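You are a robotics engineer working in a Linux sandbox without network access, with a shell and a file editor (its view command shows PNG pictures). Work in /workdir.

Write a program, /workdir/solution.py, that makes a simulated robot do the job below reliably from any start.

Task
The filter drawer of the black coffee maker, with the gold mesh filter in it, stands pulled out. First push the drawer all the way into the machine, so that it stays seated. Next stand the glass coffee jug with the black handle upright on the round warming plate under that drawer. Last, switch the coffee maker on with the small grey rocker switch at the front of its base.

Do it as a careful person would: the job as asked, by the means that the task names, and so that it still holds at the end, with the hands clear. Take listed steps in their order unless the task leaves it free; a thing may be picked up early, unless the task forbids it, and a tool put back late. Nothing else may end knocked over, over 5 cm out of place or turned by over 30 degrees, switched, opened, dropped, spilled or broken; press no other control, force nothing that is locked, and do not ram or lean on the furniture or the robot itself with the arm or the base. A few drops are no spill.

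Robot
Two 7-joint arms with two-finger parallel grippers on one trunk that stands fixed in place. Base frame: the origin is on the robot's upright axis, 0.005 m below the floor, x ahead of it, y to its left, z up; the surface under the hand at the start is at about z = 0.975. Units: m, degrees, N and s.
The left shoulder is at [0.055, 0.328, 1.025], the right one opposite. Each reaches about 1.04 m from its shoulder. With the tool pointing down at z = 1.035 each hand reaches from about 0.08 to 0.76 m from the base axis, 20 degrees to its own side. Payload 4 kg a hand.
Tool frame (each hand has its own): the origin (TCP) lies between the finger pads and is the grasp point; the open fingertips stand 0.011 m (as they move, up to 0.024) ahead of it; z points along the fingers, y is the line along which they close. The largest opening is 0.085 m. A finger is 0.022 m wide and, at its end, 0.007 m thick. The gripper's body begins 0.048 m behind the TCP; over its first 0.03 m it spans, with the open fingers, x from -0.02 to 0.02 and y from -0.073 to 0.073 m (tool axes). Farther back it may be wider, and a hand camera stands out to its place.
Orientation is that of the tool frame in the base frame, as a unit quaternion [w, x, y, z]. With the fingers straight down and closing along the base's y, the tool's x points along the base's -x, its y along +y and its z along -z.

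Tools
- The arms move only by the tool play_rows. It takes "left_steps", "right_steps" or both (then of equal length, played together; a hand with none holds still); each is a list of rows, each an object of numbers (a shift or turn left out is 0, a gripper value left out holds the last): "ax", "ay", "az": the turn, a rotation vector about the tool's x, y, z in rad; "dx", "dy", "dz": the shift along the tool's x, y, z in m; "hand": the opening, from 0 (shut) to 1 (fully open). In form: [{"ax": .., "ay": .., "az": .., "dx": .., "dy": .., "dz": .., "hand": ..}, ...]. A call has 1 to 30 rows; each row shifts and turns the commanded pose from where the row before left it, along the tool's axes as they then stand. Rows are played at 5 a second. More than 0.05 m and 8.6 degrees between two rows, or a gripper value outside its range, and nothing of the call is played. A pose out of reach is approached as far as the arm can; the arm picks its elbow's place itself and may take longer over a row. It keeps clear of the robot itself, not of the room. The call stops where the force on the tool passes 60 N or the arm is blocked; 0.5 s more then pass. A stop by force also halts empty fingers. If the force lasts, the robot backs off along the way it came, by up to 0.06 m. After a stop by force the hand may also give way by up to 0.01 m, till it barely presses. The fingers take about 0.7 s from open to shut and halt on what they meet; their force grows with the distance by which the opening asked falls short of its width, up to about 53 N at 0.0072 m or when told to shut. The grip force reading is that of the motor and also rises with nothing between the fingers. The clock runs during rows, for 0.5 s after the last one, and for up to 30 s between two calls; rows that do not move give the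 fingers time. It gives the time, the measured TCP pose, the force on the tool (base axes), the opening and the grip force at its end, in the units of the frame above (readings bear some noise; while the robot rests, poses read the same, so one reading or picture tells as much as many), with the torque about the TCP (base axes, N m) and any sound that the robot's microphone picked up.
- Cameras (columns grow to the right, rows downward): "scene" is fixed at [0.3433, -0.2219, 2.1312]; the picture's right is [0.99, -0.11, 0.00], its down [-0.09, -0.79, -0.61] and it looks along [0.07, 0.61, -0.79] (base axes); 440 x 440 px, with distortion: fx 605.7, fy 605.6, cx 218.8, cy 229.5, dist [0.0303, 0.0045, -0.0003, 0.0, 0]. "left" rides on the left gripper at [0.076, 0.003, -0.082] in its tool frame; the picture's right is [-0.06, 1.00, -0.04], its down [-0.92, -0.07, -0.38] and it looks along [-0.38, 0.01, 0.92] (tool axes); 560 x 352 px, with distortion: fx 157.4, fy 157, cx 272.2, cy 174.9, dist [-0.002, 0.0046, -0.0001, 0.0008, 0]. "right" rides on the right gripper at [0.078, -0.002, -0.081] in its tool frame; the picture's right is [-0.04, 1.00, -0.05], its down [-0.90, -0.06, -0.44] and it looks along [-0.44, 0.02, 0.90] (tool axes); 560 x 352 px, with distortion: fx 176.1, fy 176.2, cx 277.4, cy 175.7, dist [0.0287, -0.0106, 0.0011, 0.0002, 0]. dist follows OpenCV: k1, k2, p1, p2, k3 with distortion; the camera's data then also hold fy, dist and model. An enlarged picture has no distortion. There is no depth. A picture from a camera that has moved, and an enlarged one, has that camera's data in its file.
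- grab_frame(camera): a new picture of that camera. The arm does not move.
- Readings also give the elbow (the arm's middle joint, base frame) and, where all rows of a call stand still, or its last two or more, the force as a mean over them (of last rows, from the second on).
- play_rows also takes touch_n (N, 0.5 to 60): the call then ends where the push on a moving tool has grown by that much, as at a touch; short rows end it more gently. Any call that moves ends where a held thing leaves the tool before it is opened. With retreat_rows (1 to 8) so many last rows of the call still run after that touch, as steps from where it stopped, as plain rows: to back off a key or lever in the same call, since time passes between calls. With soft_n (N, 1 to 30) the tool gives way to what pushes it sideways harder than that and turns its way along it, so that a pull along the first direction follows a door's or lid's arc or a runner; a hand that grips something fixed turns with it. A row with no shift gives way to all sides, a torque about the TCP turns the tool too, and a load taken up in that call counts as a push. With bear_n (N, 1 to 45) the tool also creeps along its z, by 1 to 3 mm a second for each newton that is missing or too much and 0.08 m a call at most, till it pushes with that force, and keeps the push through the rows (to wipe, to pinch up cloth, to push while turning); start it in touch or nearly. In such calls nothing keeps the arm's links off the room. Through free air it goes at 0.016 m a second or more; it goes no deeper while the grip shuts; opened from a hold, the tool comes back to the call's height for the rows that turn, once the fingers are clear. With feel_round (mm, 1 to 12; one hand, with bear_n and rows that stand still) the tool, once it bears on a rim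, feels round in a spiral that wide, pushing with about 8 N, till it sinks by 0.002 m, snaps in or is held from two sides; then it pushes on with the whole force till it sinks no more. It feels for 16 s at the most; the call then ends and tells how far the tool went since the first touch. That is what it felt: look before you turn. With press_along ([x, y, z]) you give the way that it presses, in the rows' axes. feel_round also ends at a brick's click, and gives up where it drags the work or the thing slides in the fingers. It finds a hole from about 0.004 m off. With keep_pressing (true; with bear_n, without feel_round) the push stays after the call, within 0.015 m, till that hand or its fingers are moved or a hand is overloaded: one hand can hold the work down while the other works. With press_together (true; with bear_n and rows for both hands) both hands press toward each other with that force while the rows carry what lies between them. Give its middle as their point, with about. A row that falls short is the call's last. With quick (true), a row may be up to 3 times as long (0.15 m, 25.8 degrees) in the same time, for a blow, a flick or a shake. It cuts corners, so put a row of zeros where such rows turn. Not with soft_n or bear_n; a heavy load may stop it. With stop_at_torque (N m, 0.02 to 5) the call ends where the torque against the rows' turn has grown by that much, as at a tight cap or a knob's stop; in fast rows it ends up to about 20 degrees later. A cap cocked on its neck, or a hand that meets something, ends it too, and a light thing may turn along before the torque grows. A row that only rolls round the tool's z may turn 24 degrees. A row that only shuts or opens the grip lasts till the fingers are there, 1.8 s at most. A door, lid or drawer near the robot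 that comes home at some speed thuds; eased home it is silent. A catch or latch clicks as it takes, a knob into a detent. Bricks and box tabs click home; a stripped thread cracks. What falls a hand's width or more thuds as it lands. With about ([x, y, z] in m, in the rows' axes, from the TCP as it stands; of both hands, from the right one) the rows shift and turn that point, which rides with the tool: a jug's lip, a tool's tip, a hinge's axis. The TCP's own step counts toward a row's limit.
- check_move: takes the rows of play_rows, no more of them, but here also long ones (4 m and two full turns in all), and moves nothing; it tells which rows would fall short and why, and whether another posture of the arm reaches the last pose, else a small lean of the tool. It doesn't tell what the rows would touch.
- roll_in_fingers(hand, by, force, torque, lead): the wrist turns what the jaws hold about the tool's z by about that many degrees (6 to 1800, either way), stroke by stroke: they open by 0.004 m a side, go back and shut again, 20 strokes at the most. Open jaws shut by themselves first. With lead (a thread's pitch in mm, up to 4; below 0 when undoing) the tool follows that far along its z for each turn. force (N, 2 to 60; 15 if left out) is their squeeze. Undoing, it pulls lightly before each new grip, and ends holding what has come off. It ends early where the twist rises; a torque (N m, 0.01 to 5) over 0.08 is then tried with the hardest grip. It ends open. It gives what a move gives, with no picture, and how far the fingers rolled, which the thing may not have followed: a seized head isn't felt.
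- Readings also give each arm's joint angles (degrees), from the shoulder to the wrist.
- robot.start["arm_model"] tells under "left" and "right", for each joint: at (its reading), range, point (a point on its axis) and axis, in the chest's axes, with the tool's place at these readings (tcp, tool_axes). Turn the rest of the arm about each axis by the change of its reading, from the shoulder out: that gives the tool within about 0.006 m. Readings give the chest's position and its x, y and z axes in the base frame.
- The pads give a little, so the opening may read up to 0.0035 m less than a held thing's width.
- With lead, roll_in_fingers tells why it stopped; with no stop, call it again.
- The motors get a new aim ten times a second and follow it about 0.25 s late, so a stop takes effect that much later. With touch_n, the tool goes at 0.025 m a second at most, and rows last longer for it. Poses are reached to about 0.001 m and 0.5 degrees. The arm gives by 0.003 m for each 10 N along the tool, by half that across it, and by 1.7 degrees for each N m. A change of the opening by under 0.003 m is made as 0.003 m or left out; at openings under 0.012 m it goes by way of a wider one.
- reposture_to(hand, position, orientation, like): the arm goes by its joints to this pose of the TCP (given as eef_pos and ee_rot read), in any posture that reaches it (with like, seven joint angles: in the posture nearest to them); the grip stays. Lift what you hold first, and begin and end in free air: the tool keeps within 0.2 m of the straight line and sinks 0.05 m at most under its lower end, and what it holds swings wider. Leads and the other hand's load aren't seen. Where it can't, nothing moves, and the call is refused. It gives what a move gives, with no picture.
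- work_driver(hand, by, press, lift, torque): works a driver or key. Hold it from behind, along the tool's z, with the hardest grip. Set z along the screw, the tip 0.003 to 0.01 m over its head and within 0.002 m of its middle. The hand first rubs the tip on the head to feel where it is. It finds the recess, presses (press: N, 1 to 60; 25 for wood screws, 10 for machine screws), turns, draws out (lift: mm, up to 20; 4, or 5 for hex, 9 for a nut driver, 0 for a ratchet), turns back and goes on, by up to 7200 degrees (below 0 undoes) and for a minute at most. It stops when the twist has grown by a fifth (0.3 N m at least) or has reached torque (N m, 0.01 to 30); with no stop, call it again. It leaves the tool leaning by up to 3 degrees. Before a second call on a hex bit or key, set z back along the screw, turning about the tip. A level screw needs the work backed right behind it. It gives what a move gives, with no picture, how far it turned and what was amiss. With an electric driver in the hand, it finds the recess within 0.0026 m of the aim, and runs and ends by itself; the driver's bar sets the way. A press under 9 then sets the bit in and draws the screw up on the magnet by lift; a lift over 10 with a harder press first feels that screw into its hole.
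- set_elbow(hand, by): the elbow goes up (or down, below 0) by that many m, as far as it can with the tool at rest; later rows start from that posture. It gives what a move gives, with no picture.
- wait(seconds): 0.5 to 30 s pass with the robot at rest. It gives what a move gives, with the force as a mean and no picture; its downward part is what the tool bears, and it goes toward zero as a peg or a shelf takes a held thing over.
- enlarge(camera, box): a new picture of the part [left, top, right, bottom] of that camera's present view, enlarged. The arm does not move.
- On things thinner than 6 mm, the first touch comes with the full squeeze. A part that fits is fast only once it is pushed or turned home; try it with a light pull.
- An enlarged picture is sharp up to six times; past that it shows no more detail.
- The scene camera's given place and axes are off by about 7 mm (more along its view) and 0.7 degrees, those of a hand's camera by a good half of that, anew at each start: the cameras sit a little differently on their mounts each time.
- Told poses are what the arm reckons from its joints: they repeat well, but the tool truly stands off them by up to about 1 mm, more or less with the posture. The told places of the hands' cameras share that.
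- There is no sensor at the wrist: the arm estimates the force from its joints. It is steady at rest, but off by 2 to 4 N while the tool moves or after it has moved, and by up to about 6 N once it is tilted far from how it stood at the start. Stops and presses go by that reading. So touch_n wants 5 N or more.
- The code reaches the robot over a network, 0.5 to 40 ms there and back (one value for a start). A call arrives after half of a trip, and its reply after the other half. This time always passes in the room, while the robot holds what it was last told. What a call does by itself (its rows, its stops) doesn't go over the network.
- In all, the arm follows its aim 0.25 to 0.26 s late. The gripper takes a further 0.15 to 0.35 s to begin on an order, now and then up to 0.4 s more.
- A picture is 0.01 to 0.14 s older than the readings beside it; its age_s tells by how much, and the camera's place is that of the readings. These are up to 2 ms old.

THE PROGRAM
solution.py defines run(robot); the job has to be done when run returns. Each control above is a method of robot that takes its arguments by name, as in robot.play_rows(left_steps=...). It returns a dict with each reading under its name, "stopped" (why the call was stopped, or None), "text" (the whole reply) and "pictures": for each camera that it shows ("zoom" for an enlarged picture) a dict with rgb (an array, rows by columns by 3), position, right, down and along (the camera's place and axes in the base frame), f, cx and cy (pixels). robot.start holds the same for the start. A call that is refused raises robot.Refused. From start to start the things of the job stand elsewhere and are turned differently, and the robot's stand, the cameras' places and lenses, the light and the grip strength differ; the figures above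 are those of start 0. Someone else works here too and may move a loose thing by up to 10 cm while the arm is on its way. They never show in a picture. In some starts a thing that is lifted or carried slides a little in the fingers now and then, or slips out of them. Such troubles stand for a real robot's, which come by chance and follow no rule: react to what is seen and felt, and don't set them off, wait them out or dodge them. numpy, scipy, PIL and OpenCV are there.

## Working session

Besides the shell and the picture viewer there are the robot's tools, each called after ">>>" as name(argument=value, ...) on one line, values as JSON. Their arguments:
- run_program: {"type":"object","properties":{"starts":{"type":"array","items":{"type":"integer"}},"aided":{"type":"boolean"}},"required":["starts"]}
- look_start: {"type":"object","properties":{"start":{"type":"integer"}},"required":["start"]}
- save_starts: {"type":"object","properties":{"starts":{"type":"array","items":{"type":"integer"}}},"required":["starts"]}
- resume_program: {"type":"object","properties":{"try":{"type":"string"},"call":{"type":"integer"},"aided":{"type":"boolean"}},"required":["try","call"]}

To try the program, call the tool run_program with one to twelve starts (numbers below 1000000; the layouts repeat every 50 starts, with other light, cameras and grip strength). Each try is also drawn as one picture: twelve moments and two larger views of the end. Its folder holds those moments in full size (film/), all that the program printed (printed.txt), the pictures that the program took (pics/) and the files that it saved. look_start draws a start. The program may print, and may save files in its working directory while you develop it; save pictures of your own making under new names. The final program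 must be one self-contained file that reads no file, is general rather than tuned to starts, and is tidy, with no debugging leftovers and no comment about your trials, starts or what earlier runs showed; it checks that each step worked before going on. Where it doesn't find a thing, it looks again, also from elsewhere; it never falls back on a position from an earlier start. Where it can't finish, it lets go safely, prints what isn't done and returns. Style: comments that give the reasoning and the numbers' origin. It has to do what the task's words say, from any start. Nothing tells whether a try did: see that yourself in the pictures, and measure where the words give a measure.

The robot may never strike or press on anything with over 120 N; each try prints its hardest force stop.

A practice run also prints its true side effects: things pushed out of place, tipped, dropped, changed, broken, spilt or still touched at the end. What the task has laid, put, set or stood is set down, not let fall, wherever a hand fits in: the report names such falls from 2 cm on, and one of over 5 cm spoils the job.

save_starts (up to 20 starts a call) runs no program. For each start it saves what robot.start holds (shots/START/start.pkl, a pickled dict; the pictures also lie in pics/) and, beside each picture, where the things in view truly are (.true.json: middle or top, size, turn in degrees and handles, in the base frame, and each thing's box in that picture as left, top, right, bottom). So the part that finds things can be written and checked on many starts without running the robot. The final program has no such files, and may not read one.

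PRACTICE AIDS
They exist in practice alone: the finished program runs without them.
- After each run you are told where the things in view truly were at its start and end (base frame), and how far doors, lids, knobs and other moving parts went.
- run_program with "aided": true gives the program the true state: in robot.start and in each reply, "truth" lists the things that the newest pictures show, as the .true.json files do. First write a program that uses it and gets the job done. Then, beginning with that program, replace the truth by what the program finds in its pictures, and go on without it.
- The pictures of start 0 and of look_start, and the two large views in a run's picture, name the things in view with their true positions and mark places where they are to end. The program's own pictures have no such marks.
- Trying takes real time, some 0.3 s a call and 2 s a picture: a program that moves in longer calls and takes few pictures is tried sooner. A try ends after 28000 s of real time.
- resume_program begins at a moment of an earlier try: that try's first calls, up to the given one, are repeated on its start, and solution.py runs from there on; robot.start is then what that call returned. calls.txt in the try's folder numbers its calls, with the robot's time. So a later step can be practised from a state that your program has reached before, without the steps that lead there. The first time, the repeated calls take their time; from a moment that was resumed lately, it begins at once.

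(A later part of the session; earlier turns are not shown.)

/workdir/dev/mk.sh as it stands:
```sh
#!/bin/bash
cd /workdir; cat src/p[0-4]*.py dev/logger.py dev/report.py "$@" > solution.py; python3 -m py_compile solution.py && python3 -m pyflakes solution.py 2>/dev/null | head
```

```bash
cd /workdir && cat src/p4*.py
```

```text
# ======== The job


def grasp_at(hand, thickness=None, cost=0.0):
    """A way to hold the jug: the hand's pose in the jug's frame, and the reverse."""
    return SimpleNamespace(hand=hand, jug=inverse(hand), thickness=thickness, cost=cost)


def placing_grasps(scale):
    """On the handle's bend, which can't pivot between the pads as a straight bar can.

    Steeper than 45 degrees the hand would not pass under the drawer's handle.
    """
    return [grasp_at(tool_pose(scale * np.array((0.105, 0.0, 0.125)), 180, pitch),
                     2 * HANDLE_RADIUS * scale, 0.02 * (45 - pitch))
            for pitch in (45, 39, 30, 20)]


def turning_grasps(scale):
    """From above: on the handle's top bar or, where the hand has no room there, on the rim."""
    bar = [grasp_at(tool_pose(scale * np.array((0.084, 0.0, 0.14)), yaw, pitch),
                    2 * HANDLE_RADIUS * scale, 0.02 * (90 - pitch))
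           for yaw in (0, 180) for pitch in (90, 70, 55)]
    points = scale * ring(RIM_RADIUS, JUG_HEIGHT + 0.002, 12)  # the handle joins at the first
    rim = [grasp_at(tool_pose(points[i], 30 * i + side, pitch),
                    RIM_THICKNESS * scale, 3 + 0.05 * (90 - pitch))
           for i in range(1, 12) for side in (-90, 90) for pitch in (90, 65, 45)]
    return bar + rim + placing_grasps(scale)


def squeezes(scale):
    """Ways to span the base's front edge, one fingertip on the base and one on the rocker.

    Each has, in the machine's frame, the pose of the upper fingertip, the direction from
    the lower finger to the upper, and the opening at which both touch.
    """
    found, spot = [], scale * np.array(ROCKER_SPOT)
    # Rolled by about a quarter turn, the fingers close one under the other.
    rolls = np.outer((-1, 1), range(50, 131, 10)).ravel()
    for yaw, pitch, roll in itertools.product(range(-8, 41, 8), (41, 47, 53, 59, 64), rolls):
        turn = Rotation.from_euler('ZYZ', (yaw, 90 + pitch, roll), degrees=True)
        across, closing, _ = turn.as_matrix().T
        closing = closing * np.sign(closing[2])
        leading = FINGER_HALF_WIDTH * across * np.sign(across[0])   # the corner on the rocker
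        hanging = -FINGER_HALF_WIDTH * across * np.sign(across[2])  # the corner on the base
        opening = (scale * BASE[1][2] - (spot - leading + hanging)[2]) / closing[2]
        upper_tip = spot - leading + opening * closing
        # The foothold has to lie on the 19 mm between the base's edge and the jug, better
        # past the edge's rounding; and the closing has to go mainly into the machine.
        inset = (upper_tip + hanging)[0] - scale * BASE[0][0]
        if 0.002 < inset < 0.019 * scale and closing[0] > 0.6:
            found.append(SimpleNamespace(
                pose=pose_of(upper_tip, turn), closing=closing, opening=opening,
                cost=2 * closing[1] ** 2 + 1000 * max(0.006 - inset, 0.0)))
    return found


class Job:
    """The three steps, each as a look that tells whether it is done and an attempt at it."""
    OPENING = 0.05  # leaves 18 mm on each side of the handle
    LIFT = 0.012    # how high the jug's foot is carried over what it crosses
    RUN_UP = 0.06   # the hand comes and goes so far along its fingers: about their length
    # Headings of the jug's handle, where 180 is straight out: before the base, and on the
    # plate with their costs. Around 195 the handle hangs over the hand's way to the switch.
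    ENTRIES = (180, 195, 210, 225)
    HEADINGS = {172: 0.3, 180: 0.3, 187: 1.0, 195: 4.0, 203: 1.0, 210: 0.0}
    BEFORE_BASE = -0.18  # where the jug's belly is still 2 cm from the base
    # Spots of the counter that leave room for the handle to swing round.
    PIVOTS = ((-0.27, -0.05, 0), (-0.27, 0, 0), (-0.35, -0.03, 0), (-0.2, -0.03, 0))
    # Views, in the order in which they are tried: the target in the machine's frame, and the
    # camera's distance, yaw and dip. They come from the right, away from the side wall; from
    # aside, the drawer's opening and the rocker's tilt show.
    DRAWER_VIEWS = [((-0.1, -0.02, 0.15), 0.4, yaw, dip)
                    for yaw, dip in ((25, 28), (38, 38), (12, 20))]
    JUG_VIEWS = [((x, -0.02, 0.08), 0.32, yaw, dip) for x, yaw, dip in
                 ((-0.28, 10, 68), (-0.12, 20, 45), (-0.38, 30, 70), (-0.25, 45, 55))]
    SWITCH_VIEWS = [((-0.09, -0.01, 0.04), 0.25, yaw, dip)
                    for yaw, dip in ((20, 38), (28, 28), (5, 30))]

    def __init__(self, robot):
        self.arm, self.idle_arm = Arm(robot, 'left'), Arm(robot, 'right')
        self.scene = Scene()
        self.hold = None     # the hand's pose in the frame of the jug that it holds
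        self.trail = []      # the poses of the jug since the hand went for it
        self.dead_ends = []  # poses of the jug from which there was no way onto the plate
        self.squeezed = []   # for each squeeze, how far the fingers were told to close

    # ---- getting about and looking

    def routes(self):
        return Routes(self.arm, self.idle_arm, self.scene)

    def travel(self, *poses, **options):
        """A move on which nothing is meant to stop the hand."""
        if not self.arm.move(*poses, **options):
            raise Mishap(self.arm.reply['stopped'])

    def go(self, plan):
        """Go along the way that plan() gives, to the end of its approach; None if there is none.

        Where the arm does not take the posture that was foreseen, the plan is made anew.
        """
        for _ in range(6):
            way, first = plan(), 1
            if way is None:
                break
            if way.swing:
                index, joints = way.swing
                self.travel(*way.poses[1:index])
                first = index + 1
                if not (self.arm.reposture(way.poses[index], joints)
                        and self.arm.reaches(way.poses[first:])):
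                    continue
            index, joints = way.arrival
            self.travel(*way.poses[first:index])
            if index is None or not self.arm.strayed(joints):
                return way
        return None

    def press(self, direction, depth, force):
        """Go on by millimetres till the push that way has grown by the force, or to that depth."""
        before = self.arm.force
        for _ in range(round(depth / 0.001)):
            going = self.arm.nudge(0.001 * np.asarray(direction))
            if not going or (before - self.arm.force) @ direction > force:
                break

    def bear_down(self, free, force, floor):
        """Raise or lower the hand, not under the floor, till it bears down with that force.

        `free` is the force as it was read in free air, where it is off by a few newtons.
        """
        for _ in range(20):
            missing = force - (self.arm.force - free)[2]
            # Reaching out like this the arm gives by 0.6 mm a newton, so 0.4 can't overshoot.
            sink = min(np.clip(4e-4 * missing, -0.005, 0.005), self.arm.pose[2] - floor)
            if abs(sink) < 0.001 or not self.arm.nudge((0, 0, -sink)):
                break

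    def view(self, target, distance, yaw, dip):
        """Bring the camera as near to that view of the target as there is room for."""
        def viewpoint(way):
            further, aside, steeper = way.change
            heading, pitch = self.scene.yaw + yaw + aside, dip + steeper
            eye = backed(tool_pose(self.scene.point(*target), heading, pitch), distance + further)
            # 17 degrees above the tool's axis is the middle of what the fingers leave in view.
            pose = tool_pose(eye[:3], heading, pitch + 17)
            return np.r_[place(pose, -self.arm.camera), pose[3:]]

        def plan():
            changes = list(itertools.product((0, 0.05), (0, -15, 15, -30, 30), (0, -12, 12, -24)))
            routes = self.routes().branch(
                'change', changes, lambda change: np.abs(change) @ (20, 0.04, 0.08))
            return routes.approach(viewpoint, self.arm.opening).best()

        self.go(plan)
        self.arm.grip(FULL_OPENING)  # shut fingers would hide the middle of the view

    def survey(self, outward, pitch):
        """Look for the machine from above the shoulder, where nothing unseen can be in the way."""
        side = 1 if self.arm.side == 'left' else -1
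        wrists = corners(((0.08, 0.25 * side, 1.56), (0.13, 0.2 * side, 1.62)))

        def lookout(way):  # the wrist is 0.31 m behind the TCP
            return backed(tool_pose(way.wrist, outward * side, pitch), -0.31)

        def plan():
            # First straight up, well over a jug's height: the fingers may begin in its mouth.
            routes = self.routes().extend(lambda way: raised(way.poses[0], 1.22), FULL_OPENING)
            routes = routes.branch('wrist', wrists, lambda at: 20 * np.abs(at - wrists[0]).sum())
            swung = routes.swing(lookout, FULL_OPENING)
            routes.extend(lookout, FULL_OPENING).ways += swung.ways
            return routes.best()

        if self.go(plan) is None:
            return False
        self.scene.see_pads(self.arm)
        return self.scene.find_machine(self.arm)

    def find_machine(self):
        """Look round with one hand after the other; the one whose shoulder is nearer works."""
        for outward, pitch, _ in itertools.product((10, -25), (41, 52), range(2)):
            if self.survey(outward, pitch):
                break
            self.arm, self.idle_arm = self.idle_arm, self.arm
        else:
            raise GiveUp('the coffee maker was not found')
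        own, other = (np.linalg.norm(arm.points[1] - self.scene.machine[:3])
                      for arm in (self.arm, self.idle_arm))
        if other < own:
            self.arm, self.idle_arm = self.idle_arm, self.arm
            self.survey(0, 41)

    def inspect(self, see, what, views):
        """Look from one view after the other; where all fail, find the machine afresh first."""
        for afresh in (False, True):
            if afresh:
                self.find_machine()
            for view in views:
                self.view(*view)
                if see(self.arm):
                    return
        raise GiveUp(f'{what} could not be made out')

    # ---- the drawer

    def drawer_is_shut(self):
        self.inspect(self.scene.see_machine, 'the drawer', self.DRAWER_VIEWS)
        return self.scene.drawer < 0.004  # what sight may be off

    def pushing_pose(self, way, opening):
        """The shut fingertips on the front of the drawer when it is that far open.

        The fingers pass 4 mm over the drawer's handle, so they can't slip when they bear down.
        """
        scene = self.scene
        yaw, pitch = np.radians((way.yaw, way.pitch))
        (front, _, _), (bar_x, _, bar_z) = DRAWER_FRONT[0], np.mean(PULL, 0)
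        # A little to the right, toward the middle of the machine's footprint.
        bar = scene.point(bar_x - opening, -0.012, bar_z)
        over_bar = (FINGER_HALF_WIDTH + scene.scale * (PULL[1][2] - bar_z)) / np.cos(pitch) + 0.004
        # How far the fingers reach past the bar till a corner of theirs meets the front.
        ahead = (scene.scale * (front - bar_x) - FINGER_THICKNESS * np.sin(yaw)) / np.cos(yaw)
        reach = (ahead - FINGER_HALF_WIDTH * np.sin(pitch)) / np.cos(pitch)
        pose = tool_pose(bar + (0, 0, over_bar), scene.yaw + way.yaw, way.pitch)
        return backed(pose, tip_reach(0.0) - reach)

    def plan_pushing(self):
        def at_front(way):
            return self.pushing_pose(way, self.scene.drawer)

        routes = self.routes().branch('yaw', (0, 10, 20, 30), lambda yaw: 0.03 * yaw)
        routes = routes.branch('pitch', (45, 38, 30, 20), lambda pitch: 0.03 * abs(38 - pitch))
        routes = routes.approach(lambda way: backed(at_front(way), self.RUN_UP), 0.0)
        routes.extend(at_front, 0.0, touching=True)
        routes.obstacles = self.scene.obstacles(0.0)  # the drawer goes in before the hand
        return routes.extend(lambda way: self.pushing_pose(way, 0.0), 0.0, touching=True).best()

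    def push_drawer(self):
        """Push the drawer home, bearing down on its handle so that the light machine stays put."""
        arm, scene = self.arm, self.scene
        arm.grip(0.0)
        way = self.go(self.plan_pushing)
        if way is None:
            raise GiveUp('the hand has no way to the drawer')
        scene.see_base(arm, 0.004)
        self.travel(backed(self.pushing_pose(way, scene.drawer), 0.01), touch_n=10)
        free, floor = arm.force, self.pushing_pose(way, 0.0)[2] - 0.018
        self.travel(self.pushing_pose(way, scene.drawer), speed=0.02)
        pushes = [0.0]
        # In three stretches with a look after each, as the seat moves if the machine slides.
        # The last aims 4 mm past the seat, which shows as 8 N more than the running drawer takes.
        for rest in (0.06, 0.015, -0.004):
            seat = self.pushing_pose(way, 0.0)
            limit = 40 if rest > 0 else np.median(pushes[-5:]) + 8  # a drawer takes up to 36 N
            for _ in range(60):
                to_go = (seat - arm.pose)[:3] @ scene.inward
                if to_go <= rest or pushes[-1] >= limit:
                    break
                # A push 0.28 m up tips the machine back, a load before its feet tips it forward,
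                # and its own weight holds 0.5 N m. Its feet hold 3 N and a fifth of the load.
                balance = (0.28 * pushes[-1] + 0.5) / (0.02 + to_go)
                self.bear_down(free, np.clip(min(balance, 5 * (pushes[-1] - 3)), 0, 35), floor)
                self.travel(shifted(arm.pose, 0.004 * scene.inward))
                pushes.append((free - arm.force) @ scene.inward)
            scene.estimate.assume('drawer', max(to_go, 0.0) / scene.scale, 0.004)
            scene.see_base(arm, 0.004)
        # The push is eased to 9 N before the load comes off, or the machine would slide.
        self.press(-scene.inward, 0.01, pushes[-1] - 9)
        self.bear_down(free, 0, floor)
        # Up before back: fingers that slide along the handle would draw the drawer out again.
        clear = raised(arm.pose, arm.pose[2] + 0.015, slant=0.3)
        arm.move(clear, speed=0.02)
        arm.move(backed(clear, self.RUN_UP))

    # ---- the jug

    def jug_is_on_plate(self):
        scene = self.scene
        if not (scene.jug_known and scene.jug_in_place(self.arm) or scene.find_jug(self.arm)):
            self.inspect(scene.find_jug, 'an upright jug', self.JUG_VIEWS)
        x, y, z = scene.local(scene.jug[:3])
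        return np.hypot(x, y) < 0.012 and z > PLATE_Z / 2  # so all of its foot is on the plate

    def routes_to_jug(self, grasps):
        """Ways to take the jug with one of those grasps and to lift it."""
        def taking(way):
            return compose(way.jug, way.grasp.hand)

        routes = self.routes().branch('jug', [self.scene.jug])
        routes = routes.branch('grasp', grasps, lambda grasp: grasp.cost)
        routes = routes.approach(lambda way: backed(taking(way), self.RUN_UP), self.OPENING)
        routes.extend(taking, self.OPENING, touching=True).keep(200)
        return self.carried(routes, lambda way: shifted(way.jug, (0, 0, self.LIFT)))

    def carried(self, routes, jug):
        """Add a leg that carries the jug to the pose jug(way)."""
        return routes.extend(
            lambda way: compose(jug(way), way.grasp.hand), self.OPENING, carrying=True)

    def lifted_jug(self, spot, heading):
        """The jug's pose as it is carried over that spot of the machine's frame."""
        return np.r_[self.scene.point(*spot) + (0, 0, self.LIFT), self.scene.yaw + heading, 0, 0]

    def placing_stations(self, way):
        """The jug's poses on its way in: low before the base, raised there, and over the plate.

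        It stays low for as long as it can, so that it has not far to fall.
        """
        x, y, z = self.scene.local(way.jug[:3])
        low = max(x, self.BEFORE_BASE - 0.04), np.clip(y, -0.05, 0.01), z
        return [self.lifted_jug(low, way.entry),
                self.lifted_jug((max(x, self.BEFORE_BASE), 0, PLATE_Z), way.entry),
                self.lifted_jug((0, 0, PLATE_Z), way.heading)]

    def plan_placing(self):
        routes = self.routes_to_jug(placing_grasps(self.scene.scale)).branch('entry', self.ENTRIES)
        routes = routes.branch('heading', self.HEADINGS, self.HEADINGS.get)
        for i in range(3):
            self.carried(routes, lambda way, i=i: self.placing_stations(way)[i])
        return routes.best()

    def staging_poses(self):
        """Lifted poses from which the jug could be put in, and what that would cost.

        They are found backward: by taking the jug off the plate in thought.
        """
        routes = self.routes().branch('heading', self.HEADINGS, self.HEADINGS.get)
        routes = routes.branch('grasp', placing_grasps(self.scene.scale), lambda grasp: grasp.cost)
        routes = routes.swing(
            lambda way: compose(self.lifted_jug((0, 0, PLATE_Z), way.heading), way.grasp.hand),
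            self.OPENING, imagined=True).keep(40).branch('entry', self.ENTRIES)
        self.carried(routes, lambda way: self.lifted_jug((self.BEFORE_BASE, 0, PLATE_Z), way.entry))
        routes = routes.keep(60).branch('spot', list(itertools.product(
            (self.BEFORE_BASE, -0.22, -0.27, -0.33), (-0.05, -0.02, 0.01), (0.0,))))
        for way in routes.ways:
            way.jug = shifted(self.lifted_jug(way.spot, way.entry), (0, 0, -self.LIFT))
        self.carried(routes, lambda way: self.placing_stations(way)[0])
        self.carried(routes, lambda way: shifted(way.jug, (0, 0, self.LIFT)))
        routes.extend(
            lambda way: backed(way.poses[-1], self.RUN_UP + 0.01), self.OPENING, carrying=True)
        best = {}
        for way in routes.keep(None).ways:
            if all(extent(difference(way.jug, jug), 0.015, 10) > 1 for jug in self.dead_ends):
                best.setdefault(way.entry, way)
        return {tuple(shifted(way.jug, (0, 0, self.LIFT))): way.cost for way in best.values()}

    def turning_stations(self, way):
        """The jug's poses: where it has room to turn, half turned, turned, and over its goal."""
        pivot = self.lifted_jug(way.pivot, 0)[:3]
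        spin, goal = way.turn
        stations = ((pivot, 0.0), (pivot, 0.5), (pivot, 1.0), (goal or pivot, 1.0))
        return [np.r_[position, way.jug[3] + part * spin, 0, 0] for position, part in stations]

    def plan_turning(self):
        """Stand the jug where it can be put in from; failing that, turn it part of the way."""
        jug, stagings = self.scene.jug, self.staging_poses()
        routes = self.routes_to_jug(turning_grasps(self.scene.scale))
        routes = routes.branch('pivot', self.PIVOTS).branch('turn', [(0.0, None)])
        self.carried(routes, lambda way: self.turning_stations(way)[0]).keep(300)
        for rest in (0, 50, 110):  # the degrees that are left to the next grasp
            turns = {}
            for staging, cost in stagings.items():
                short = wrap(staging[3] - jug[3])
                for whole in (short, short - np.copysign(360, short)):  # either way round
                    if abs(whole) >= 1.3 * rest:
                        spin = whole - np.copysign(rest, whole)
                        turns.setdefault((spin, None if rest else staging[:3]), 2 * cost)
            turned = routes.branch('turn', turns, turns.get)
            for i in (1, 2, 3):
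                self.carried(turned, lambda way, i=i: self.turning_stations(way)[i])
            turned.extend(lambda way: backed(way.poses[-1], 0.05), self.OPENING, carrying=True)
            way = turned.best()
            if way is not None:
                return way
        return None

    def take_jug(self, way):
        """After a last look, grip the jug and lift it; the opening tells what was gripped."""
        scene, arm = self.scene, self.arm
        if not scene.jug_in_place(arm):
            raise Mishap('the jug has been moved')
        self.trail = [scene.jug]
        self.travel(compose(scene.jug, way.grasp.hand), touch_n=10)
        arm.grip(0.0)
        if abs(arm.opening - way.grasp.thickness) > 0.004:  # the pads give by up to 3.5 mm
            raise Mishap('the fingers missed the jug')
        self.hold = way.grasp.hand
        self.carry(shifted(scene.jug, (0, 0, self.LIFT)))
        self.check_hold()

    def carry(self, jug, **options):
        """Bring the held jug to that pose."""
        self.travel(compose(jug, self.hold), speed=0.08, **options)
        self.trail.append(jug)

    def holds_jug(self):
        return self.hold is not None and self.arm.opening > 0.003  # half of the rim's thickness

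    def check_hold(self):
        """See how the jug has slid in the fingers; the next move makes up for it."""
        if not self.holds_jug():
            raise Mishap('the jug slipped out of the fingers')
        seen = self.scene.see_held_jug(self.arm, self.hold)
        self.hold = compose(inverse(self.scene.jug), self.arm.pose)
        return seen

    def set_down(self):
        """Lower the jug till the counter or the plate has taken over most of its 5 N."""
        scene = self.scene
        if self.arm.nudge((0, 0, 0.005 - self.LIFT), speed=0.01, touch_n=7):
            self.press((0, 0, -1), 0.025, 3.5)
        jug = compose(self.arm.pose, inverse(self.hold))
        x, y, _ = scene.local(jug[:3])
        scene.expect_jug(np.r_[scene.point(x, y, PLATE_Z if x > BASE[0][0] else 0), jug[3], 0, 0])

    def release(self):
        self.arm.grip(self.OPENING)
        self.hold, self.trail = None, []
        self.arm.move(backed(self.arm.pose, self.RUN_UP), speed=0.08)

    def let_go(self):
        """End a hold safely: the jug goes back the way it came and is set down."""
        if self.holds_jug():
            self.arm.move(*(compose(jug, self.hold) for jug in self.trail[:0:-1]), speed=0.08)
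            self.set_down()
        if self.trail:
            self.release()

    def place_jug(self, way):
        """Carry the jug over the plate; near the machine a touch stops it."""
        self.take_jug(way)
        before, level, over = self.placing_stations(way)
        self.carry(before)
        self.carry(level, touch_n=8)
        if not self.check_hold():
            raise Mishap('the jug has slid far in the fingers')
        self.carry(level, touch_n=8)
        if np.linalg.norm((self.hold - way.grasp.hand)[:3]) > 0.005:  # more than sight is off
            routes = self.routes().branch('grasp', [grasp_at(self.hold)])
            if not self.carried(routes, lambda _: over).ways:
                raise Mishap('the jug has slid so far that the hand would meet the drawer')
        self.carry(over, touch_n=8)
        # Under the drawer there is no room to lift a jug that has slid; it is only centred.
        self.check_hold()
        self.carry(np.r_[over[:2], min(over[2], self.scene.jug[2]), over[3:]], touch_n=8)

    def turn_jug(self, way):
        """Turn the jug low over the counter, and level it again at the end."""
        self.take_jug(way)
        stations = self.turning_stations(way)
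        for station in stations:
            self.carry(station)
        self.check_hold()
        self.carry(stations[-1])

    def move_jug(self):
        """Put the jug on the plate or, if its handle is out of reach for that, turn it first."""
        self.arm.grip(self.OPENING)
        way = self.go(self.plan_placing)
        if way is not None:
            self.place_jug(way)
        else:
            self.dead_ends.append(self.scene.jug)
            way = self.go(self.plan_turning)
            if way is None:
                raise GiveUp('the hand has no way to take the jug')
            self.turn_jug(way)
        self.set_down()
        self.release()

    # ---- the switch

    def machine_is_on(self):
        """The task says that it is off, so no look counts as on before the rocker was pressed."""
        scene = self.scene
        self.inspect(lambda arm: scene.see_base(arm) and scene.see_rocker(arm),
                     'the switch', self.SWITCH_VIEWS)
        return bool(self.squeezed) and scene.rocker > ROCKER_ON

    def squeezing_pose(self, way, height):
        """The upper fingertip that high over its foothold, the lower one 8 mm off the rocker."""
        squeeze = way.squeeze
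        opening = squeeze.opening + 0.008
        pose = shifted(squeeze.pose, (0, 0, height) - squeeze.closing * opening / 2)
        return compose(self.scene.machine, backed(pose, tip_reach(opening)))

    def plan_switching(self):
        opening, options = self.arm.opening, squeezes(self.scene.scale)
        routes = self.routes().branch('squeeze', options, lambda option: option.cost)
        routes = routes.approach(
            lambda way: backed(self.squeezing_pose(way, 0.005), self.RUN_UP + 0.01), opening)
        return routes.extend(lambda way: self.squeezing_pose(way, 0), opening, touching=True).best()

    def squeeze_rocker(self):
        """Press the rocker by closing the fingers, while the upper one pins the machine down.

        A plain push would slide the machine away before a stiff rocker gives. Such a rocker
        feels just like one at its stop, and closing on against the stop drags the fingers
        over it. So a squeeze ends early, but never at the same stroke as one before it.
        """
        arm, scene = self.arm, self.scene
        arm.grip(0.04)  # midway between the narrow squeezes and the wide ones
        way = self.go(self.plan_switching)
        if way is None:
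            raise GiveUp('the hand has no way to the switch')
        contact, closing = way.squeeze.opening, rotation(scene.machine).apply(way.squeeze.closing)
        arm.grip(contact + 0.008)
        scene.see_base(arm, 0.002)
        for _ in range(2):  # the second move makes up for what the first fell short
            self.travel(self.squeezing_pose(way, 0.005), touch_n=10)
        free, floor = arm.force, arm.pose[2] - 0.014  # the lower finger stays off the counter
        for depth in itertools.count(STROKE - 0.008, STROKE):
            # The foothold holds by friction, so the hand bears down about as hard as it grips.
            self.bear_down(free, np.clip(arm.read('grip_force'), 13, 19), floor)
            before = arm.opening
            # The robot stops the call where a pinched thing gives way. The rocker's throw takes
            # about 4.5 mm of closing; asking for as much again gives some 20 N.
            thrown = not arm.grip(max(contact - depth, 0.0)) or arm.opening < contact - 0.0045
            if depth > (0 if thrown else 0.009) and depth not in self.squeezed:
                break
            # The hand follows the closing. Under a hard grip it also rocks by 1.5 degrees about
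            # the upper fingertip, against the twist by which the wrist gives way.
            pose = shifted(arm.pose, closing * (before - arm.opening) / 2)
            fingers = rotation(pose).apply((0, 0, 1))
            rock = 1.5 * (arm.read('grip_force') > 12) * np.cross(fingers, closing)
            lever = closing * arm.opening / 2 + fingers * tip_reach(arm.opening)
            arm.move(changed(pose, np.r_[np.cross(lever, np.radians(rock)), rock]))
        self.squeezed.append(depth)
        # The fingers draw off lengthwise: if they opened or rose, they would wipe the rocker back.
        arm.move(backed(arm.pose, 0.008), speed=0.005)
        if arm.read('grip_force') > 8:  # they still pinch, and would take the machine along
            arm.grip(arm.opening)
        for distance in (0.01, self.RUN_UP - 0.01):
            arm.move(backed(arm.pose, distance))

    # ---- the whole

    def achieve(self, is_done, attempt, attempts):
        """Make attempts till the look shows that it is done."""
        for made in range(attempts + 1):
            try:
                if is_done():
                    return
                if made < attempts:
                    attempt()
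            except Mishap as mishap:
                print(f'Beginning anew: {mishap}')
                self.let_go()
        raise GiveUp(f'{attempts} attempts failed')

    def withdraw(self):
        """Let go of what is held, and take the hand well away from the machine."""
        self.let_go()
        if self.scene.kitchen is not None:
            with contextlib.suppress(Mishap):
                self.view(*self.DRAWER_VIEWS[0])


def run(robot):
    """Do the three steps in their order; if one can't be done, stop there and say so."""
    job = Job(robot)
    drawer = 'shut the filter drawer', job.drawer_is_shut, job.push_drawer, 3
    # The jug may take four grasps even where it is not moved and does not slip.
    jug = 'stand the jug on the warming plate', job.jug_is_on_plate, job.move_jug, 12
    switch = 'switch the coffee maker on', job.machine_is_on, job.squeeze_rocker, 5
    steps = [drawer, jug, switch, drawer, jug]  # the first two have to hold in the end, too
    try:
        job.find_machine()
        while steps:
            job.achieve(*steps[0][1:])
            del steps[0]
    except (GiveUp, Mishap, robot.Refused) as reason:
        undone = steps[:-2] or steps[:1]
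        print(f'Not done: {"; ".join(step[0] for step in undone)} ({reason}).')
    job.withdraw()
```

```bash
cd /workdir && dev/mk.sh && cat dev/logger.py dev/report.py
```

```text
# ---- practice logging
import pickle, time
np.set_printoptions(precision=1, suppress=True, linewidth=200)
LOG, TR, TRUTH, JOB = [], [], {}, []
def true_state(T):
    dr = T['filter drawer']; c = T['coffee carafe']
    a = -np.array(dr['axis']); a /= np.linalg.norm(a)
    k = dr['shut_open'][1] / 0.133
    if 'warming plate' in T:
        k = (dr['handles'][0][2] - T['warming plate']['top'][2]) / 0.235
    o = np.array(dr['handles'][0]) + a * (dr['now'] + 0.108 * k); o[2] -= 0.278 * k
    h = c['yaw'] - 90; d = np.array([np.cos(np.radians(h)), np.sin(np.radians(h)), 0])
    jug = np.r_[(np.array(c['centre']) - 0.0235 * k * d)[:2], c['foot_top_z'][0], h, 0, 0]
    sw = T.get('coffee maker switch', {'now': -12})['now']
    return np.r_[o, np.degrees(np.arctan2(a[1], a[0])), 0, 0], k, dr['now'] / k, jug, sw
import sys
class Tap:
    """The robot, noting every picture."""
    def __init__(s, robot): s.robot = robot; TRUTH.update({t['name']: t for t in robot.start.get('truth', [])})
    def __getattr__(s, name): return getattr(s.robot, name)
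    def enlarge(s, camera, box):
        r = s.robot.enlarge(camera=camera, box=box); f = sys._getframe(1); arm = f.f_locals['arm']
        names = []
        while f is not None and len(names) < 6: names.append(f.f_code.co_name); f = f.f_back
        seen = {t['name']: t for t in r.get('truth', [])}; TRUTH.update(seen)
        LOG.append(dict(name='<'.join(names[1:]), side=camera, pic=r['pictures']['zoom'], pose=arm.pose, opening=arm.opening, T=dict(TRUTH), seen=list(seen), box=box,
                        prior=(JOB[0].scene.estimate.values.copy(), JOB[0].scene.estimate.covariance.copy()), clock=arm.reply['clock']))
        return r
_init = Job.__init__
def init(self, robot): _init(self, robot); JOB[:] = [self]
Job.__init__ = init
_play = Arm.play
def play(self, rows, **o):
    q0, pose0 = self.joints, self.pose
    r = _play(self, rows, **o)
    if not r and not ('left the tool' in self.reply['stopped'] and JOB[0].hold is None): print('STOP', self.reply['stopped'][:60], end='; ')
    TR.append(dict(pose=self.pose, q=self.joints, q0=q0, pose0=pose0, F=self.read('contact_force'), M=self.read('wrist_torque'), w=self.opening, gf=self.read('grip_force'), rows=rows, heard=self.reply.get('heard'), clock=self.reply['clock'], T={t['name']: t for t in self.reply.get('truth', []) if 'coffee' in t['name'] or 'drawer' in t['name']}))
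    return r
Arm.play = play
_run = run
def run(robot):
    try: _run(Tap(robot))
    finally: pickle.dump(dict(start=robot.start, log=LOG, tr=TR), open('log.pkl', 'wb'))

# ---- practice reporting
def errors(sc):
    if 'filter drawer' not in TRUTH: return None
    m, k, d, j, r = true_state(TRUTH); M = sc.machine; c = TRUTH['coffee carafe']
    e = place(inverse(m), sc.point(-0.09, 0, 0.04)) - k * np.array((-0.09, 0, 0.04))
    cen = place(sc.jug, sc.scale * np.array((0.0235, 0, 0.0745)))
    return dict(m='%.0f,%.0f,%.0f,%.1f,k%.0f' % (*(e * 1e3), M[3] - m[3], 1e3 * (sc.scale - k)), d='%.0f/%.0f' % (sc.drawer * 1e3, d * 1e3), r='%.0f/%.0f' % (sc.rocker, r),
                j='%.0f,%.0f' % (1e3 * np.linalg.norm((cen - c['centre'])[:2]), wrap(sc.jug[3] - j[3])))
SH = []
_acc = Scene.accept
def accept(self, fit, *checks, **k): SH.append(min(fit.share(p) for p in checks)); return _acc(self, fit, *checks, **k)
Scene.accept = accept
def watch(name, tag, keys):
    f = getattr(Scene, name)
    def g(self, *a, **k):
        SH.clear(); ok = f(self, *a, **k); SH.append(1); e = errors(self)
        if e is None: e = dict(m='', d='%.0f' % (1e3 * self.drawer), r='%.0f' % self.rocker, j='')
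        odd = [x for x in keys if e[x] and (x in 'dr' or max(abs(float(v)) for v in e[x].split(',')[:4]) > 4)]
        if odd or not ok or min(SH) < 0.76: print(f"{tag}{'' if ok else '!'}{100 * min(SH):.0f}", *(e[x] for x in odd), end='; ')
        return ok
    setattr(Scene, name, g)
for a in (('see_machine', 'M', 'md'), ('find_jug', 'FJ', 'j'), ('jug_in_place', 'J', 'j'), ('see_held_jug', 'H', 'j'), ('see_rocker', 'R', 'r'), ('see_base', 'B', 'm')): watch(*a)
_best = Routes.best
def best(self):
    w = _best(self)
    if w is None: print('-', end=' '); return w
    if hasattr(w, 'grasp'): print('\n', 'turn %.0f' % w.turn[0] if hasattr(w, 'turn') else 'place %d' % w.heading, '%.0fmm p%.0f c%.1f' % (w.grasp.thickness * 1e3, wrap(w.grasp.hand[5] - 90), w.cost), end='; ')
    if hasattr(w, 'squeeze'): print('\n sq c%.1f w%.0f' % (w.squeeze.cost, 1e3 * w.squeeze.opening), *rotation(w.squeeze.pose).as_euler('ZYZ', degrees=True).round().astype(int), end='; ')
    if w.swing: print('swing', end=' ')
    return w
Routes.best = best
```

>>> run_program(starts=[87,50,51,52,53,54], aided=true)

```text
start 87: the program ran to its end; ended at 61 s after 28 calls; force stops 0; side effects: none; picture: runs/041_start87/film.png
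truly, at the start (base frame, m): filter drawer middle [0.858, -0.139, 1.232], slid to 0.1277 (shut 0.0, open 0.133); coffee carafe middle [0.695, -0.018, 1.051], turned -55.0 degrees; warming plate top [0.976, -0.236, 1.019], turned -129.0 degrees; coffee maker switch middle [0.902, -0.176, 0.997], turned to -12.0 degrees (shut -12.0, open 12.0); floral pot lid middle [0.608, -0.328, 1.084], turned -129.0 degrees; baking sheet middle [0.53, -0.447, 1.018], turned -128.0 degrees; baking sheet middle [0.533, -0.444, 1.005], turned -129.0 degrees; baking sheet middle [0.535, -0.441, 0.993], turned -131.0 degrees; glass turntable plate middle [0.466, -0.526, 1.048], turned -129.0 degrees; glass turntable plate middle [0.468, -0.523, 1.037], turned -129.0 degrees; drying mat middle [0.537, -0.479, 0.979], turned -129.0 degrees; little wooden sign middle [0.838, -0.482, 1.071], turned -129.0 degrees; water tank middle [0.9, -0.333, 1.12], turned -129.0 degrees; balled-up oven mitt middle [0.78, -0.611, 1.021]; towel drawer middle [0.696, -0.239, 0.766], slid to 0.0 (shut 0.0, open 0.404); dishwasher start button middle [0.265, -0.414, 0.778], slid to -0.0 (shut 0.0, open 0.003)
truly, at the end (base frame, m): filter drawer middle [0.858, -0.139, 1.232], slid to 0.1277 (shut 0.0, open 0.133); coffee carafe middle [0.695, -0.018, 1.051], turned -55.0 degrees; warming plate top [0.976, -0.236, 1.019], turned -129.0 degrees; coffee maker switch middle [0.902, -0.176, 0.997], turned to -12.0 degrees (shut -12.0, open 12.0); mesh coffee filter middle [0.875, -0.153, 1.248], turned -129.0 degrees; floral pot lid middle [0.608, -0.328, 1.084], turned -129.0 degrees; water tank middle [0.9, -0.333, 1.12], turned -129.0 degrees; baking sheet middle [0.53, -0.447, 1.018], turned -128.0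 degrees; little wooden sign middle [0.838, -0.482, 1.071], turned -129.0 degrees; baking sheet middle [0.533, -0.444, 1.005], turned -129.0 degrees; coffee maker middle [0.979, -0.288, 1.157], turned -129.0 degrees; baking sheet middle [0.535, -0.441, 0.993], turned -131.0 degrees; vase of yellow flowers middle [0.905, -0.533, 1.126], turned -129.0 degrees; drying mat middle [0.537, -0.479, 0.979], turned -129.0 degrees; glass turntable plate middle [0.466, -0.526, 1.048], turned -129.0 degrees; glass turntable plate middle [0.468, -0.523, 1.037], turned -129.0 degrees
truly, parts that move: filter drawer slides from 0 (shut) to 133 (open) mm: 127.7 at the start, 127.7 to 127.7 on the way, 127.7 at the end; coffee maker switch turns from -12 (shut) to 12 (open) degrees: -12 at the start, -12 to -12 on the way, -12 at the end; towel drawer slides from 0 (shut) to 404 (open) mm: 0 at the start, 0 to 0 on the way, 0 at the end; dishwasher start button slides from 0 (shut) to 3 (open) mm: -0 at the start, -0 to -0 on the way, -0 at the end
swing M78 127/127; swing M79 5,-2,-0,-0.4,k-1 127/127; M71 127/127; - Not done: shut the filter drawer; stand the jug on the warming plate; switch the coffee maker on (the hand has no way to the drawer).

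start 50: the program ran to its end; ended at 356 s after 257 calls; force stops 0; side effects: none; picture: runs/041_start50/film.png
truly, at the start (base frame, m): filter drawer middle [0.543, 0.438, 1.231], slid to 0.114 (shut 0.0, open 0.133); coffee carafe middle [0.377, 0.472, 1.05], turned 63.0 degrees; warming plate top [0.683, 0.438, 1.018], turned -90.0 degrees; coffee maker switch middle [0.587, 0.438, 0.996], turned to -12.0 degrees (shut -12.0, open 12.0); floral pot lid middle [0.455, 0.136, 1.085], turned -90.0 degrees; mesh coffee filter middle [0.566, 0.438, 1.246], turned -90.0 degrees; glass turntable plate middle [0.471, -0.109, 1.047], turned -90.0 degrees; glass turntable plate middle [0.471, -0.105, 1.036], turned -90.0 degrees; plastic bowl lid middle [0.661, -0.4, 1.116], turned 90.0 degrees; stemless wine glass middle [0.66, -0.27, 1.038], turned -90.0 degrees; water tank middle [0.685, 0.315, 1.119], turned -90.0 degrees; dish rack middle [0.64, -0.518, 1.054], turned -90.0 degrees; round storage lid middle [0.606, -0.59, 1.068], turned -90.0 degrees; wooden drain board middle [0.646, -0.516, 0.981], turned -90.0 degrees; baking sheet middle [0.471, -0.008, 1.016], turned -89.0 degrees; drying mat middle [0.497, -0.026, 0.978], turned -90.0 degrees
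truly, at the end (base frame, m): filter drawer middle [0.66, 0.44, 1.231], slid to 0.0 (shut 0.0, open 0.133); coffee carafe middle [0.664, 0.43, 1.092], turned -61.0 degrees; warming plate top [0.686, 0.44, 1.018], turned -91.0 degrees; coffee maker switch middle [0.59, 0.442, 0.997], turned to 12.0 degrees (shut -12.0, open 12.0); glass turntable plate middle [0.471, -0.109, 1.047], turned -90.0 degrees; glass turntable plate middle [0.471, -0.105, 1.036], turned -90.0 degrees; plastic bowl lid middle [0.661, -0.4, 1.116], turned 90.0 degrees; stemless wine glass middle [0.66, -0.27, 1.038], turned -90.0 degrees; floral pot lid middle [0.455, 0.136, 1.085], turned -90.0 degrees; dish rack middle [0.64, -0.518, 1.054], turned -90.0 degrees; round storage lid middle [0.606, -0.59, 1.068], turned -90.0 degrees; wooden drain board middle [0.646, -0.516, 0.981], turned -90.0 degrees; baking sheet middle [0.471, -0.008, 1.016], turned -89.0 degrees; drying mat middle [0.497, -0.026, 0.978], turned -90.0 degrees; baking sheet middle [0.471, -0.004, 1.004], turned -90.0 degrees; baking sheet middle [0.471, 0.0, 0.991], turned -92.0 degrees
truly, parts that move: filter drawer slides from 0 (shut) to 133 (open) mm: 114 at the start, -0 to 114 on the way, 0 at the end; coffee maker switch turns from -12 (shut) to 12 (open) degrees: -12 at the start, -12 to 12 on the way, 12 at the end
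M87 113/114; M90 113/114; M87 -1/0; - 
 turn -124 14mm p90 c3.2; J!94 10,-0; Beginning anew: the jug has been moved
J!100 41,-0; FJ!67 82,-0; swing - 
 turn -124 14mm p90 c2.5; 
 place 210 14mm p39 c3.1; swing R85 -11/-12; 
 sq c0.1 w24 16 143 -80; R88 7/6; 
 sq c0.1 w24 16 143 -80; R88 7/4; 
 sq c0.1 w24 16 143 -80; R89 13/12; M89 -0/0;

start 51: the program ran to its end; ended at 251 s after 200 calls; force stops 0; side effects: none; picture: runs/041_start51/film.png
truly, at the start (base frame, m): filter drawer middle [0.569, 0.513, 1.075], slid to 0.0997 (shut 0.0, open 0.117); coffee carafe middle [0.456, 0.437, 0.915], turned -75.0 degrees; warming plate top [0.691, 0.522, 0.887], turned -86.0 degrees; coffee maker switch middle [0.607, 0.516, 0.867], turned to -12.0 degrees (shut -12.0, open 12.0); mesh coffee filter middle [0.589, 0.514, 1.089], turned -86.0 degrees; glass turntable plate middle [0.54, 0.025, 0.915], turned -86.0 degrees; glass turntable plate middle [0.54, 0.029, 0.905], turned -86.0 degrees; floral pot lid middle [0.51, 0.24, 0.949], turned -86.0 degrees; baking sheet middle [0.533, 0.115, 0.888], turned -84.0 degrees; baking sheet middle [0.533, 0.119, 0.877], turned -86.0 degrees; baking sheet middle [0.531, 0.124, 0.865], turned -88.0 degrees; drying mat middle [0.557, 0.1, 0.851], turned -86.0 degrees; water tank middle [0.701, 0.413, 0.976], turned -86.0 degrees
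truly, at the end (base frame, m): filter drawer middle [0.668, 0.52, 1.075], slid to 0.0 (shut 0.0, open 0.117); coffee carafe middle [0.671, 0.511, 0.952], turned -61.0 degrees; warming plate top [0.691, 0.522, 0.887], turned -86.0 degrees; coffee maker switch middle [0.607, 0.516, 0.868], turned to 12.0 degrees (shut -12.0, open 12.0); floral pot lid middle [0.51, 0.24, 0.949], turned -86.0 degrees; mesh coffee filter middle [0.688, 0.521, 1.089], turned -86.0 degrees; glass turntable plate middle [0.54, 0.025, 0.915], turned -86.0 degrees; glass turntable plate middle [0.54, 0.029, 0.905], turned -86.0 degrees; baking sheet middle [0.533, 0.115, 0.888], turned -84.0 degrees; water tank middle [0.7, 0.413, 0.976], turned -86.0 degrees; baking sheet middle [0.533, 0.119, 0.876], turned -86.0 degrees; baking sheet middle [0.531, 0.124, 0.865], turned -88.0 degrees; drying mat middle [0.557, 0.1, 0.851], turned -86.0 degrees; coffee maker middle [0.724, 0.49, 1.009], turned -86.0 degrees; little wooden sign middle [0.752, 0.281, 0.94], turned -86.0 degrees
truly, parts that move: filter drawer slides from 0 (shut) to 117 (open) mm: 99.7 at the start, -0 to 99.7 on the way, 0 at the end; coffee maker switch turns from -12 (shut) to 12 (open) degrees: -12 at the start, -12 to 12 on the way, 12 at the end; cup cupboard left door turns from 0 (shut) to 86 (open) degrees: 0 at the start, 0 to 0 on the way, 0 at the end; cup cupboard right door turns from 0 (shut) to 100 (open) degrees: 0 at the start, 0 to 0 on the way, 0 at the end; towel drawer slides from 0 (shut) to 356 (open) mm: 0 at the start, 0 to 0 on the way, 0 at the end
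swing M87 0,-6,3,0.8,k-9 112/113; M82 116/113; M88 -0/0; - 
 turn 19 12mm p70 c2.8; 
 place 203 12mm p45 c5.1; swing R83 -11/-12; 
 sq c0.2 w25 24 149 -90; R87 12/12; swing M88 -1/0;

start 52: the program ran to its end; ended at 284 s after 209 calls; force stops 0; side effects: none; picture: runs/041_start52/film.png
truly, at the start (base frame, m): filter drawer middle [0.631, 0.397, 1.211], slid to 0.1105 (shut 0.0, open 0.131); coffee carafe middle [0.421, 0.398, 1.033], turned 95.0 degrees; coffee maker switch middle [0.672, 0.394, 0.98], turned to -12.0 degrees (shut -12.0, open 12.0); glass turntable plate middle [0.514, -0.135, 1.031], turned -95.0 degrees; glass turntable plate middle [0.514, -0.131, 1.021], turned -95.0 degrees; floral pot lid middle [0.518, 0.104, 1.066], turned -95.0 degrees; mesh coffee filter middle [0.653, 0.395, 1.226], turned -95.0 degrees; plastic bowl lid middle [0.674, -0.438, 1.098], turned 74.0 degrees; baking sheet middle [0.522, -0.035, 1.002], turned -93.0 degrees; dish rack middle [0.645, -0.552, 1.036], turned -95.0 degrees; drying mat middle [0.545, -0.055, 0.962], turned -95.0 degrees; baking sheet middle [0.522, -0.03, 0.989], turned -95.0 degrees; round storage lid middle [0.604, -0.619, 1.05], turned -95.0 degrees; baking sheet middle [0.52, -0.023, 0.976], turned -98.0 degrees; dishwasher stop button middle [0.28, -0.26, 0.765], slid to -0.0 (shut 0.0, open 0.003); wooden drain board middle [0.65, -0.548, 0.964], turned -95.0 degrees
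truly, at the end (base frame, m): filter drawer middle [0.742, 0.388, 1.211], slid to 0.0 (shut 0.0, open 0.131); coffee carafe middle [0.745, 0.389, 1.074], turned -95.0 degrees; coffee maker switch middle [0.673, 0.394, 0.98], turned to 11.2 degrees (shut -12.0, open 12.0); glass turntable plate middle [0.514, -0.135, 1.031], turned -95.0 degrees; glass turntable plate middle [0.514, -0.131, 1.021], turned -95.0 degrees; plastic bowl lid middle [0.674, -0.438, 1.098], turned 74.0 degrees; floral pot lid middle [0.518, 0.104, 1.066], turned -95.0 degrees; baking sheet middle [0.522, -0.035, 1.002], turned -93.0 degrees; dish rack middle [0.645, -0.552, 1.036], turned -95.0 degrees; drying mat middle [0.545, -0.055, 0.962], turned -95.0 degrees; baking sheet middle [0.522, -0.03, 0.989], turned -95.0 degrees; round storage lid middle [0.604, -0.619, 1.05], turned -95.0 degrees; water tank middle [0.758, 0.265, 1.1], turned -95.0 degrees; baking sheet middle [0.52, -0.023, 0.976], turned -98.0 degrees; dishwasher stop button middle [0.28, -0.26, 0.765], slid to -0.0 (shut 0.0, open 0.003); wooden drain board middle [0.65, -0.548, 0.964], turned -95.0 degrees
truly, parts that move: filter drawer slides from 0 (shut) to 131 (open) mm: 110.5 at the start, -0 to 110.5 on the way, 0 at the end; coffee maker switch turns from -12 (shut) to 12 (open) degrees: -12 at the start, -12 to 11.2 on the way, 11.2 at the end; dishwasher stop button slides from 0 (shut) to 3 (open) mm: -0 at the start, -0 to -0 on the way, -0 at the end; dishwasher hot wash button slides from 0 (shut) to 3 (open) mm: -0 at the start, -0 to -0 on the way, -0 at the end; towel drawer slides from 0 (shut) to 397 (open) mm: 0 at the start, 0 to 0 on the way, 0 at the end
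M80 112/112; M89 111/112; M88 0/-0; - 
 turn -160 14mm p90 c2.3; J!100 49,0; Beginning anew: the jug has been moved
J!100 49,0; - 
 turn -159 14mm p90 c2.2; 
 place 180 14mm p39 c2.2; R83 -12/-12; 
 sq c0.5 w43 16 131 130; R83 -1/-1; 
 sq c0.3 w43 24 131 130; R83 12/11; M90 0/0;

start 53: the program ran to its end; ended at 225 s after 175 calls; force stops 0; side effects: none; picture: runs/041_start53/film.png
truly, at the start (base frame, m): filter drawer middle [0.616, 0.389, 1.097], slid to 0.1149 (shut 0.0, open 0.12); coffee carafe middle [0.439, 0.413, 0.933], turned -110.0 degrees; warming plate top [0.754, 0.376, 0.904], turned -95.0 degrees; coffee maker switch middle [0.668, 0.384, 0.885], turned to -12.0 degrees (shut -12.0, open 12.0); floral pot lid middle [0.525, 0.123, 0.966], turned -95.0 degrees; mesh coffee filter middle [0.636, 0.387, 1.11], turned -95.0 degrees; glass turntable plate middle [0.519, -0.098, 0.931], turned -95.0 degrees; glass turntable plate middle [0.519, -0.094, 0.921], turned -95.0 degrees; baking sheet middle [0.528, -0.007, 0.903], turned -94.0 degrees; baking sheet middle [0.528, -0.003, 0.892], turned -95.0 degrees; baking sheet middle [0.528, 0.001, 0.881], turned -97.0 degrees; drying mat middle [0.548, -0.026, 0.868], turned -95.0 degrees
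truly, at the end (base frame, m): filter drawer middle [0.736, 0.379, 1.097], slid to 0.0 (shut 0.0, open 0.12); coffee carafe middle [0.738, 0.371, 0.972], turned -74.0 degrees; warming plate top [0.759, 0.376, 0.904], turned -97.0 degrees; coffee maker switch middle [0.674, 0.387, 0.886], turned to 12.0 degrees (shut -12.0, open 12.0); floral pot lid middle [0.525, 0.123, 0.966], turned -95.0 degrees; glass turntable plate middle [0.519, -0.098, 0.931], turned -95.0 degrees; glass turntable plate middle [0.519, -0.094, 0.921], turned -95.0 degrees; baking sheet middle [0.528, -0.007, 0.903], turned -94.0 degrees; water tank middle [0.747, 0.265, 0.995], turned -97.0 degrees; baking sheet middle [0.528, -0.003, 0.892], turned -95.0 degrees; baking sheet middle [0.528, 0.001, 0.881], turned -97.0 degrees; drying mat middle [0.548, -0.026, 0.868], turned -95.0 degrees; coffee maker middle [0.786, 0.337, 1.029], turned -97.0 degrees; little wooden sign middle [0.775, 0.123, 0.952], turned -95.0 degrees
truly, parts that move: filter drawer slides from 0 (shut) to 120 (open) mm: 114.9 at the start, -0 to 114.9 on the way, 0 at the end; coffee maker switch turns from -12 (shut) to 12 (open) degrees: -12 at the start, -12 to 12 on the way, 12 at the end; cup cupboard left door turns from 0 (shut) to 86 (open) degrees: 0 at the start, 0 to 0 on the way, 0 at the end; towel drawer slides from 0 (shut) to 364 (open) mm: -0 at the start, -0 to -0 on the way, -0 at the end
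M89 0,-2,5,-0.2,k-11 127/127; M87 127/127; M75 -2/0; - 
 turn 44 13mm p90 c5.8; swing 
 place 203 13mm p45 c3.4; R84 -12/-12; 
 sq c0.2 w25 24 149 -90; R87 12/12; M91 -0/0;

start 54: the program ran to its end; ended at 283 s after 205 calls; force stops 0; side effects: none; picture: runs/041_start54/film.png
truly, at the start (base frame, m): filter drawer middle [0.589, 0.392, 1.248], slid to 0.1211 (shut 0.0, open 0.135); coffee carafe middle [0.382, 0.347, 1.063], turned 58.0 degrees; coffee maker switch middle [0.638, 0.388, 1.009], turned to -12.0 degrees (shut -12.0, open 12.0); glass turntable plate middle [0.472, -0.158, 1.062], turned -95.0 degrees; glass turntable plate middle [0.472, -0.154, 1.051], turned -95.0 degrees; floral pot lid middle [0.477, 0.09, 1.098], turned -95.0 degrees; mesh coffee filter middle [0.611, 0.39, 1.263], turned -95.0 degrees; stemless wine glass middle [0.655, -0.337, 1.051], turned -93.0 degrees; plastic bowl lid middle [0.639, -0.468, 1.131], turned 85.0 degrees; baking sheet middle [0.481, -0.055, 1.031], turned -94.0 degrees; drying mat middle [0.506, -0.075, 0.99], turned -95.0 degrees; baking sheet middle [0.481, -0.05, 1.018], turned -95.0 degrees; baking sheet middle [0.481, -0.046, 1.005], turned -97.0 degrees; dish rack middle [0.607, -0.586, 1.067], turned -95.0 degrees; water tank middle [0.726, 0.254, 1.133], turned -95.0 degrees; wooden drain board middle [0.613, -0.584, 0.993], turned -95.0 degrees
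truly, at the end (base frame, m): filter drawer middle [0.71, 0.382, 1.248], slid to 0.0 (shut 0.0, open 0.135); coffee carafe middle [0.713, 0.369, 1.107], turned -65.0 degrees; coffee maker switch middle [0.639, 0.388, 1.01], turned to 12.0 degrees (shut -12.0, open 12.0); glass turntable plate middle [0.472, -0.158, 1.062], turned -95.0 degrees; glass turntable plate middle [0.472, -0.154, 1.051], turned -95.0 degrees; stemless wine glass middle [0.655, -0.337, 1.051], turned -93.0 degrees; plastic bowl lid middle [0.639, -0.468, 1.131], turned 85.0 degrees; baking sheet middle [0.481, -0.055, 1.031], turned -94.0 degrees; drying mat middle [0.506, -0.075, 0.99], turned -95.0 degrees; baking sheet middle [0.481, -0.05, 1.018], turned -95.0 degrees; floral pot lid middle [0.477, 0.09, 1.098], turned -95.0 degrees; baking sheet middle [0.481, -0.046, 1.005], turned -97.0 degrees; mesh coffee filter middle [0.733, 0.38, 1.263], turned -95.0 degrees; dish rack middle [0.607, -0.586, 1.067], turned -95.0 degrees; wooden drain board middle [0.613, -0.584, 0.993], turned -95.0 degrees; round storage lid middle [0.566, -0.656, 1.082], turned -95.0 degrees
truly, parts that move: filter drawer slides from 0 (shut) to 135 (open) mm: 121.1 at the start, -0 to 121.1 on the way, 0 at the end; coffee maker switch turns from -12 (shut) to 12 (open) degrees: -12 at the start, -12 to 12 on the way, 12 at the end; towel drawer slides from 0 (shut) to 410 (open) mm: -0 at the start, -0 to -0 on the way, -0 at the end
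M90 117/119; M90 118/119; M91 -1/0; - 
 turn -123 14mm p90 c2.6; 
 place 210 14mm p39 c3.2; swing R84 -12/-12; 
 sq c0.0 w25 16 143 -80; R89 10/9; 
 sq c0.0 w25 16 143 -80; R88 13/12; M87 -1/0;
```

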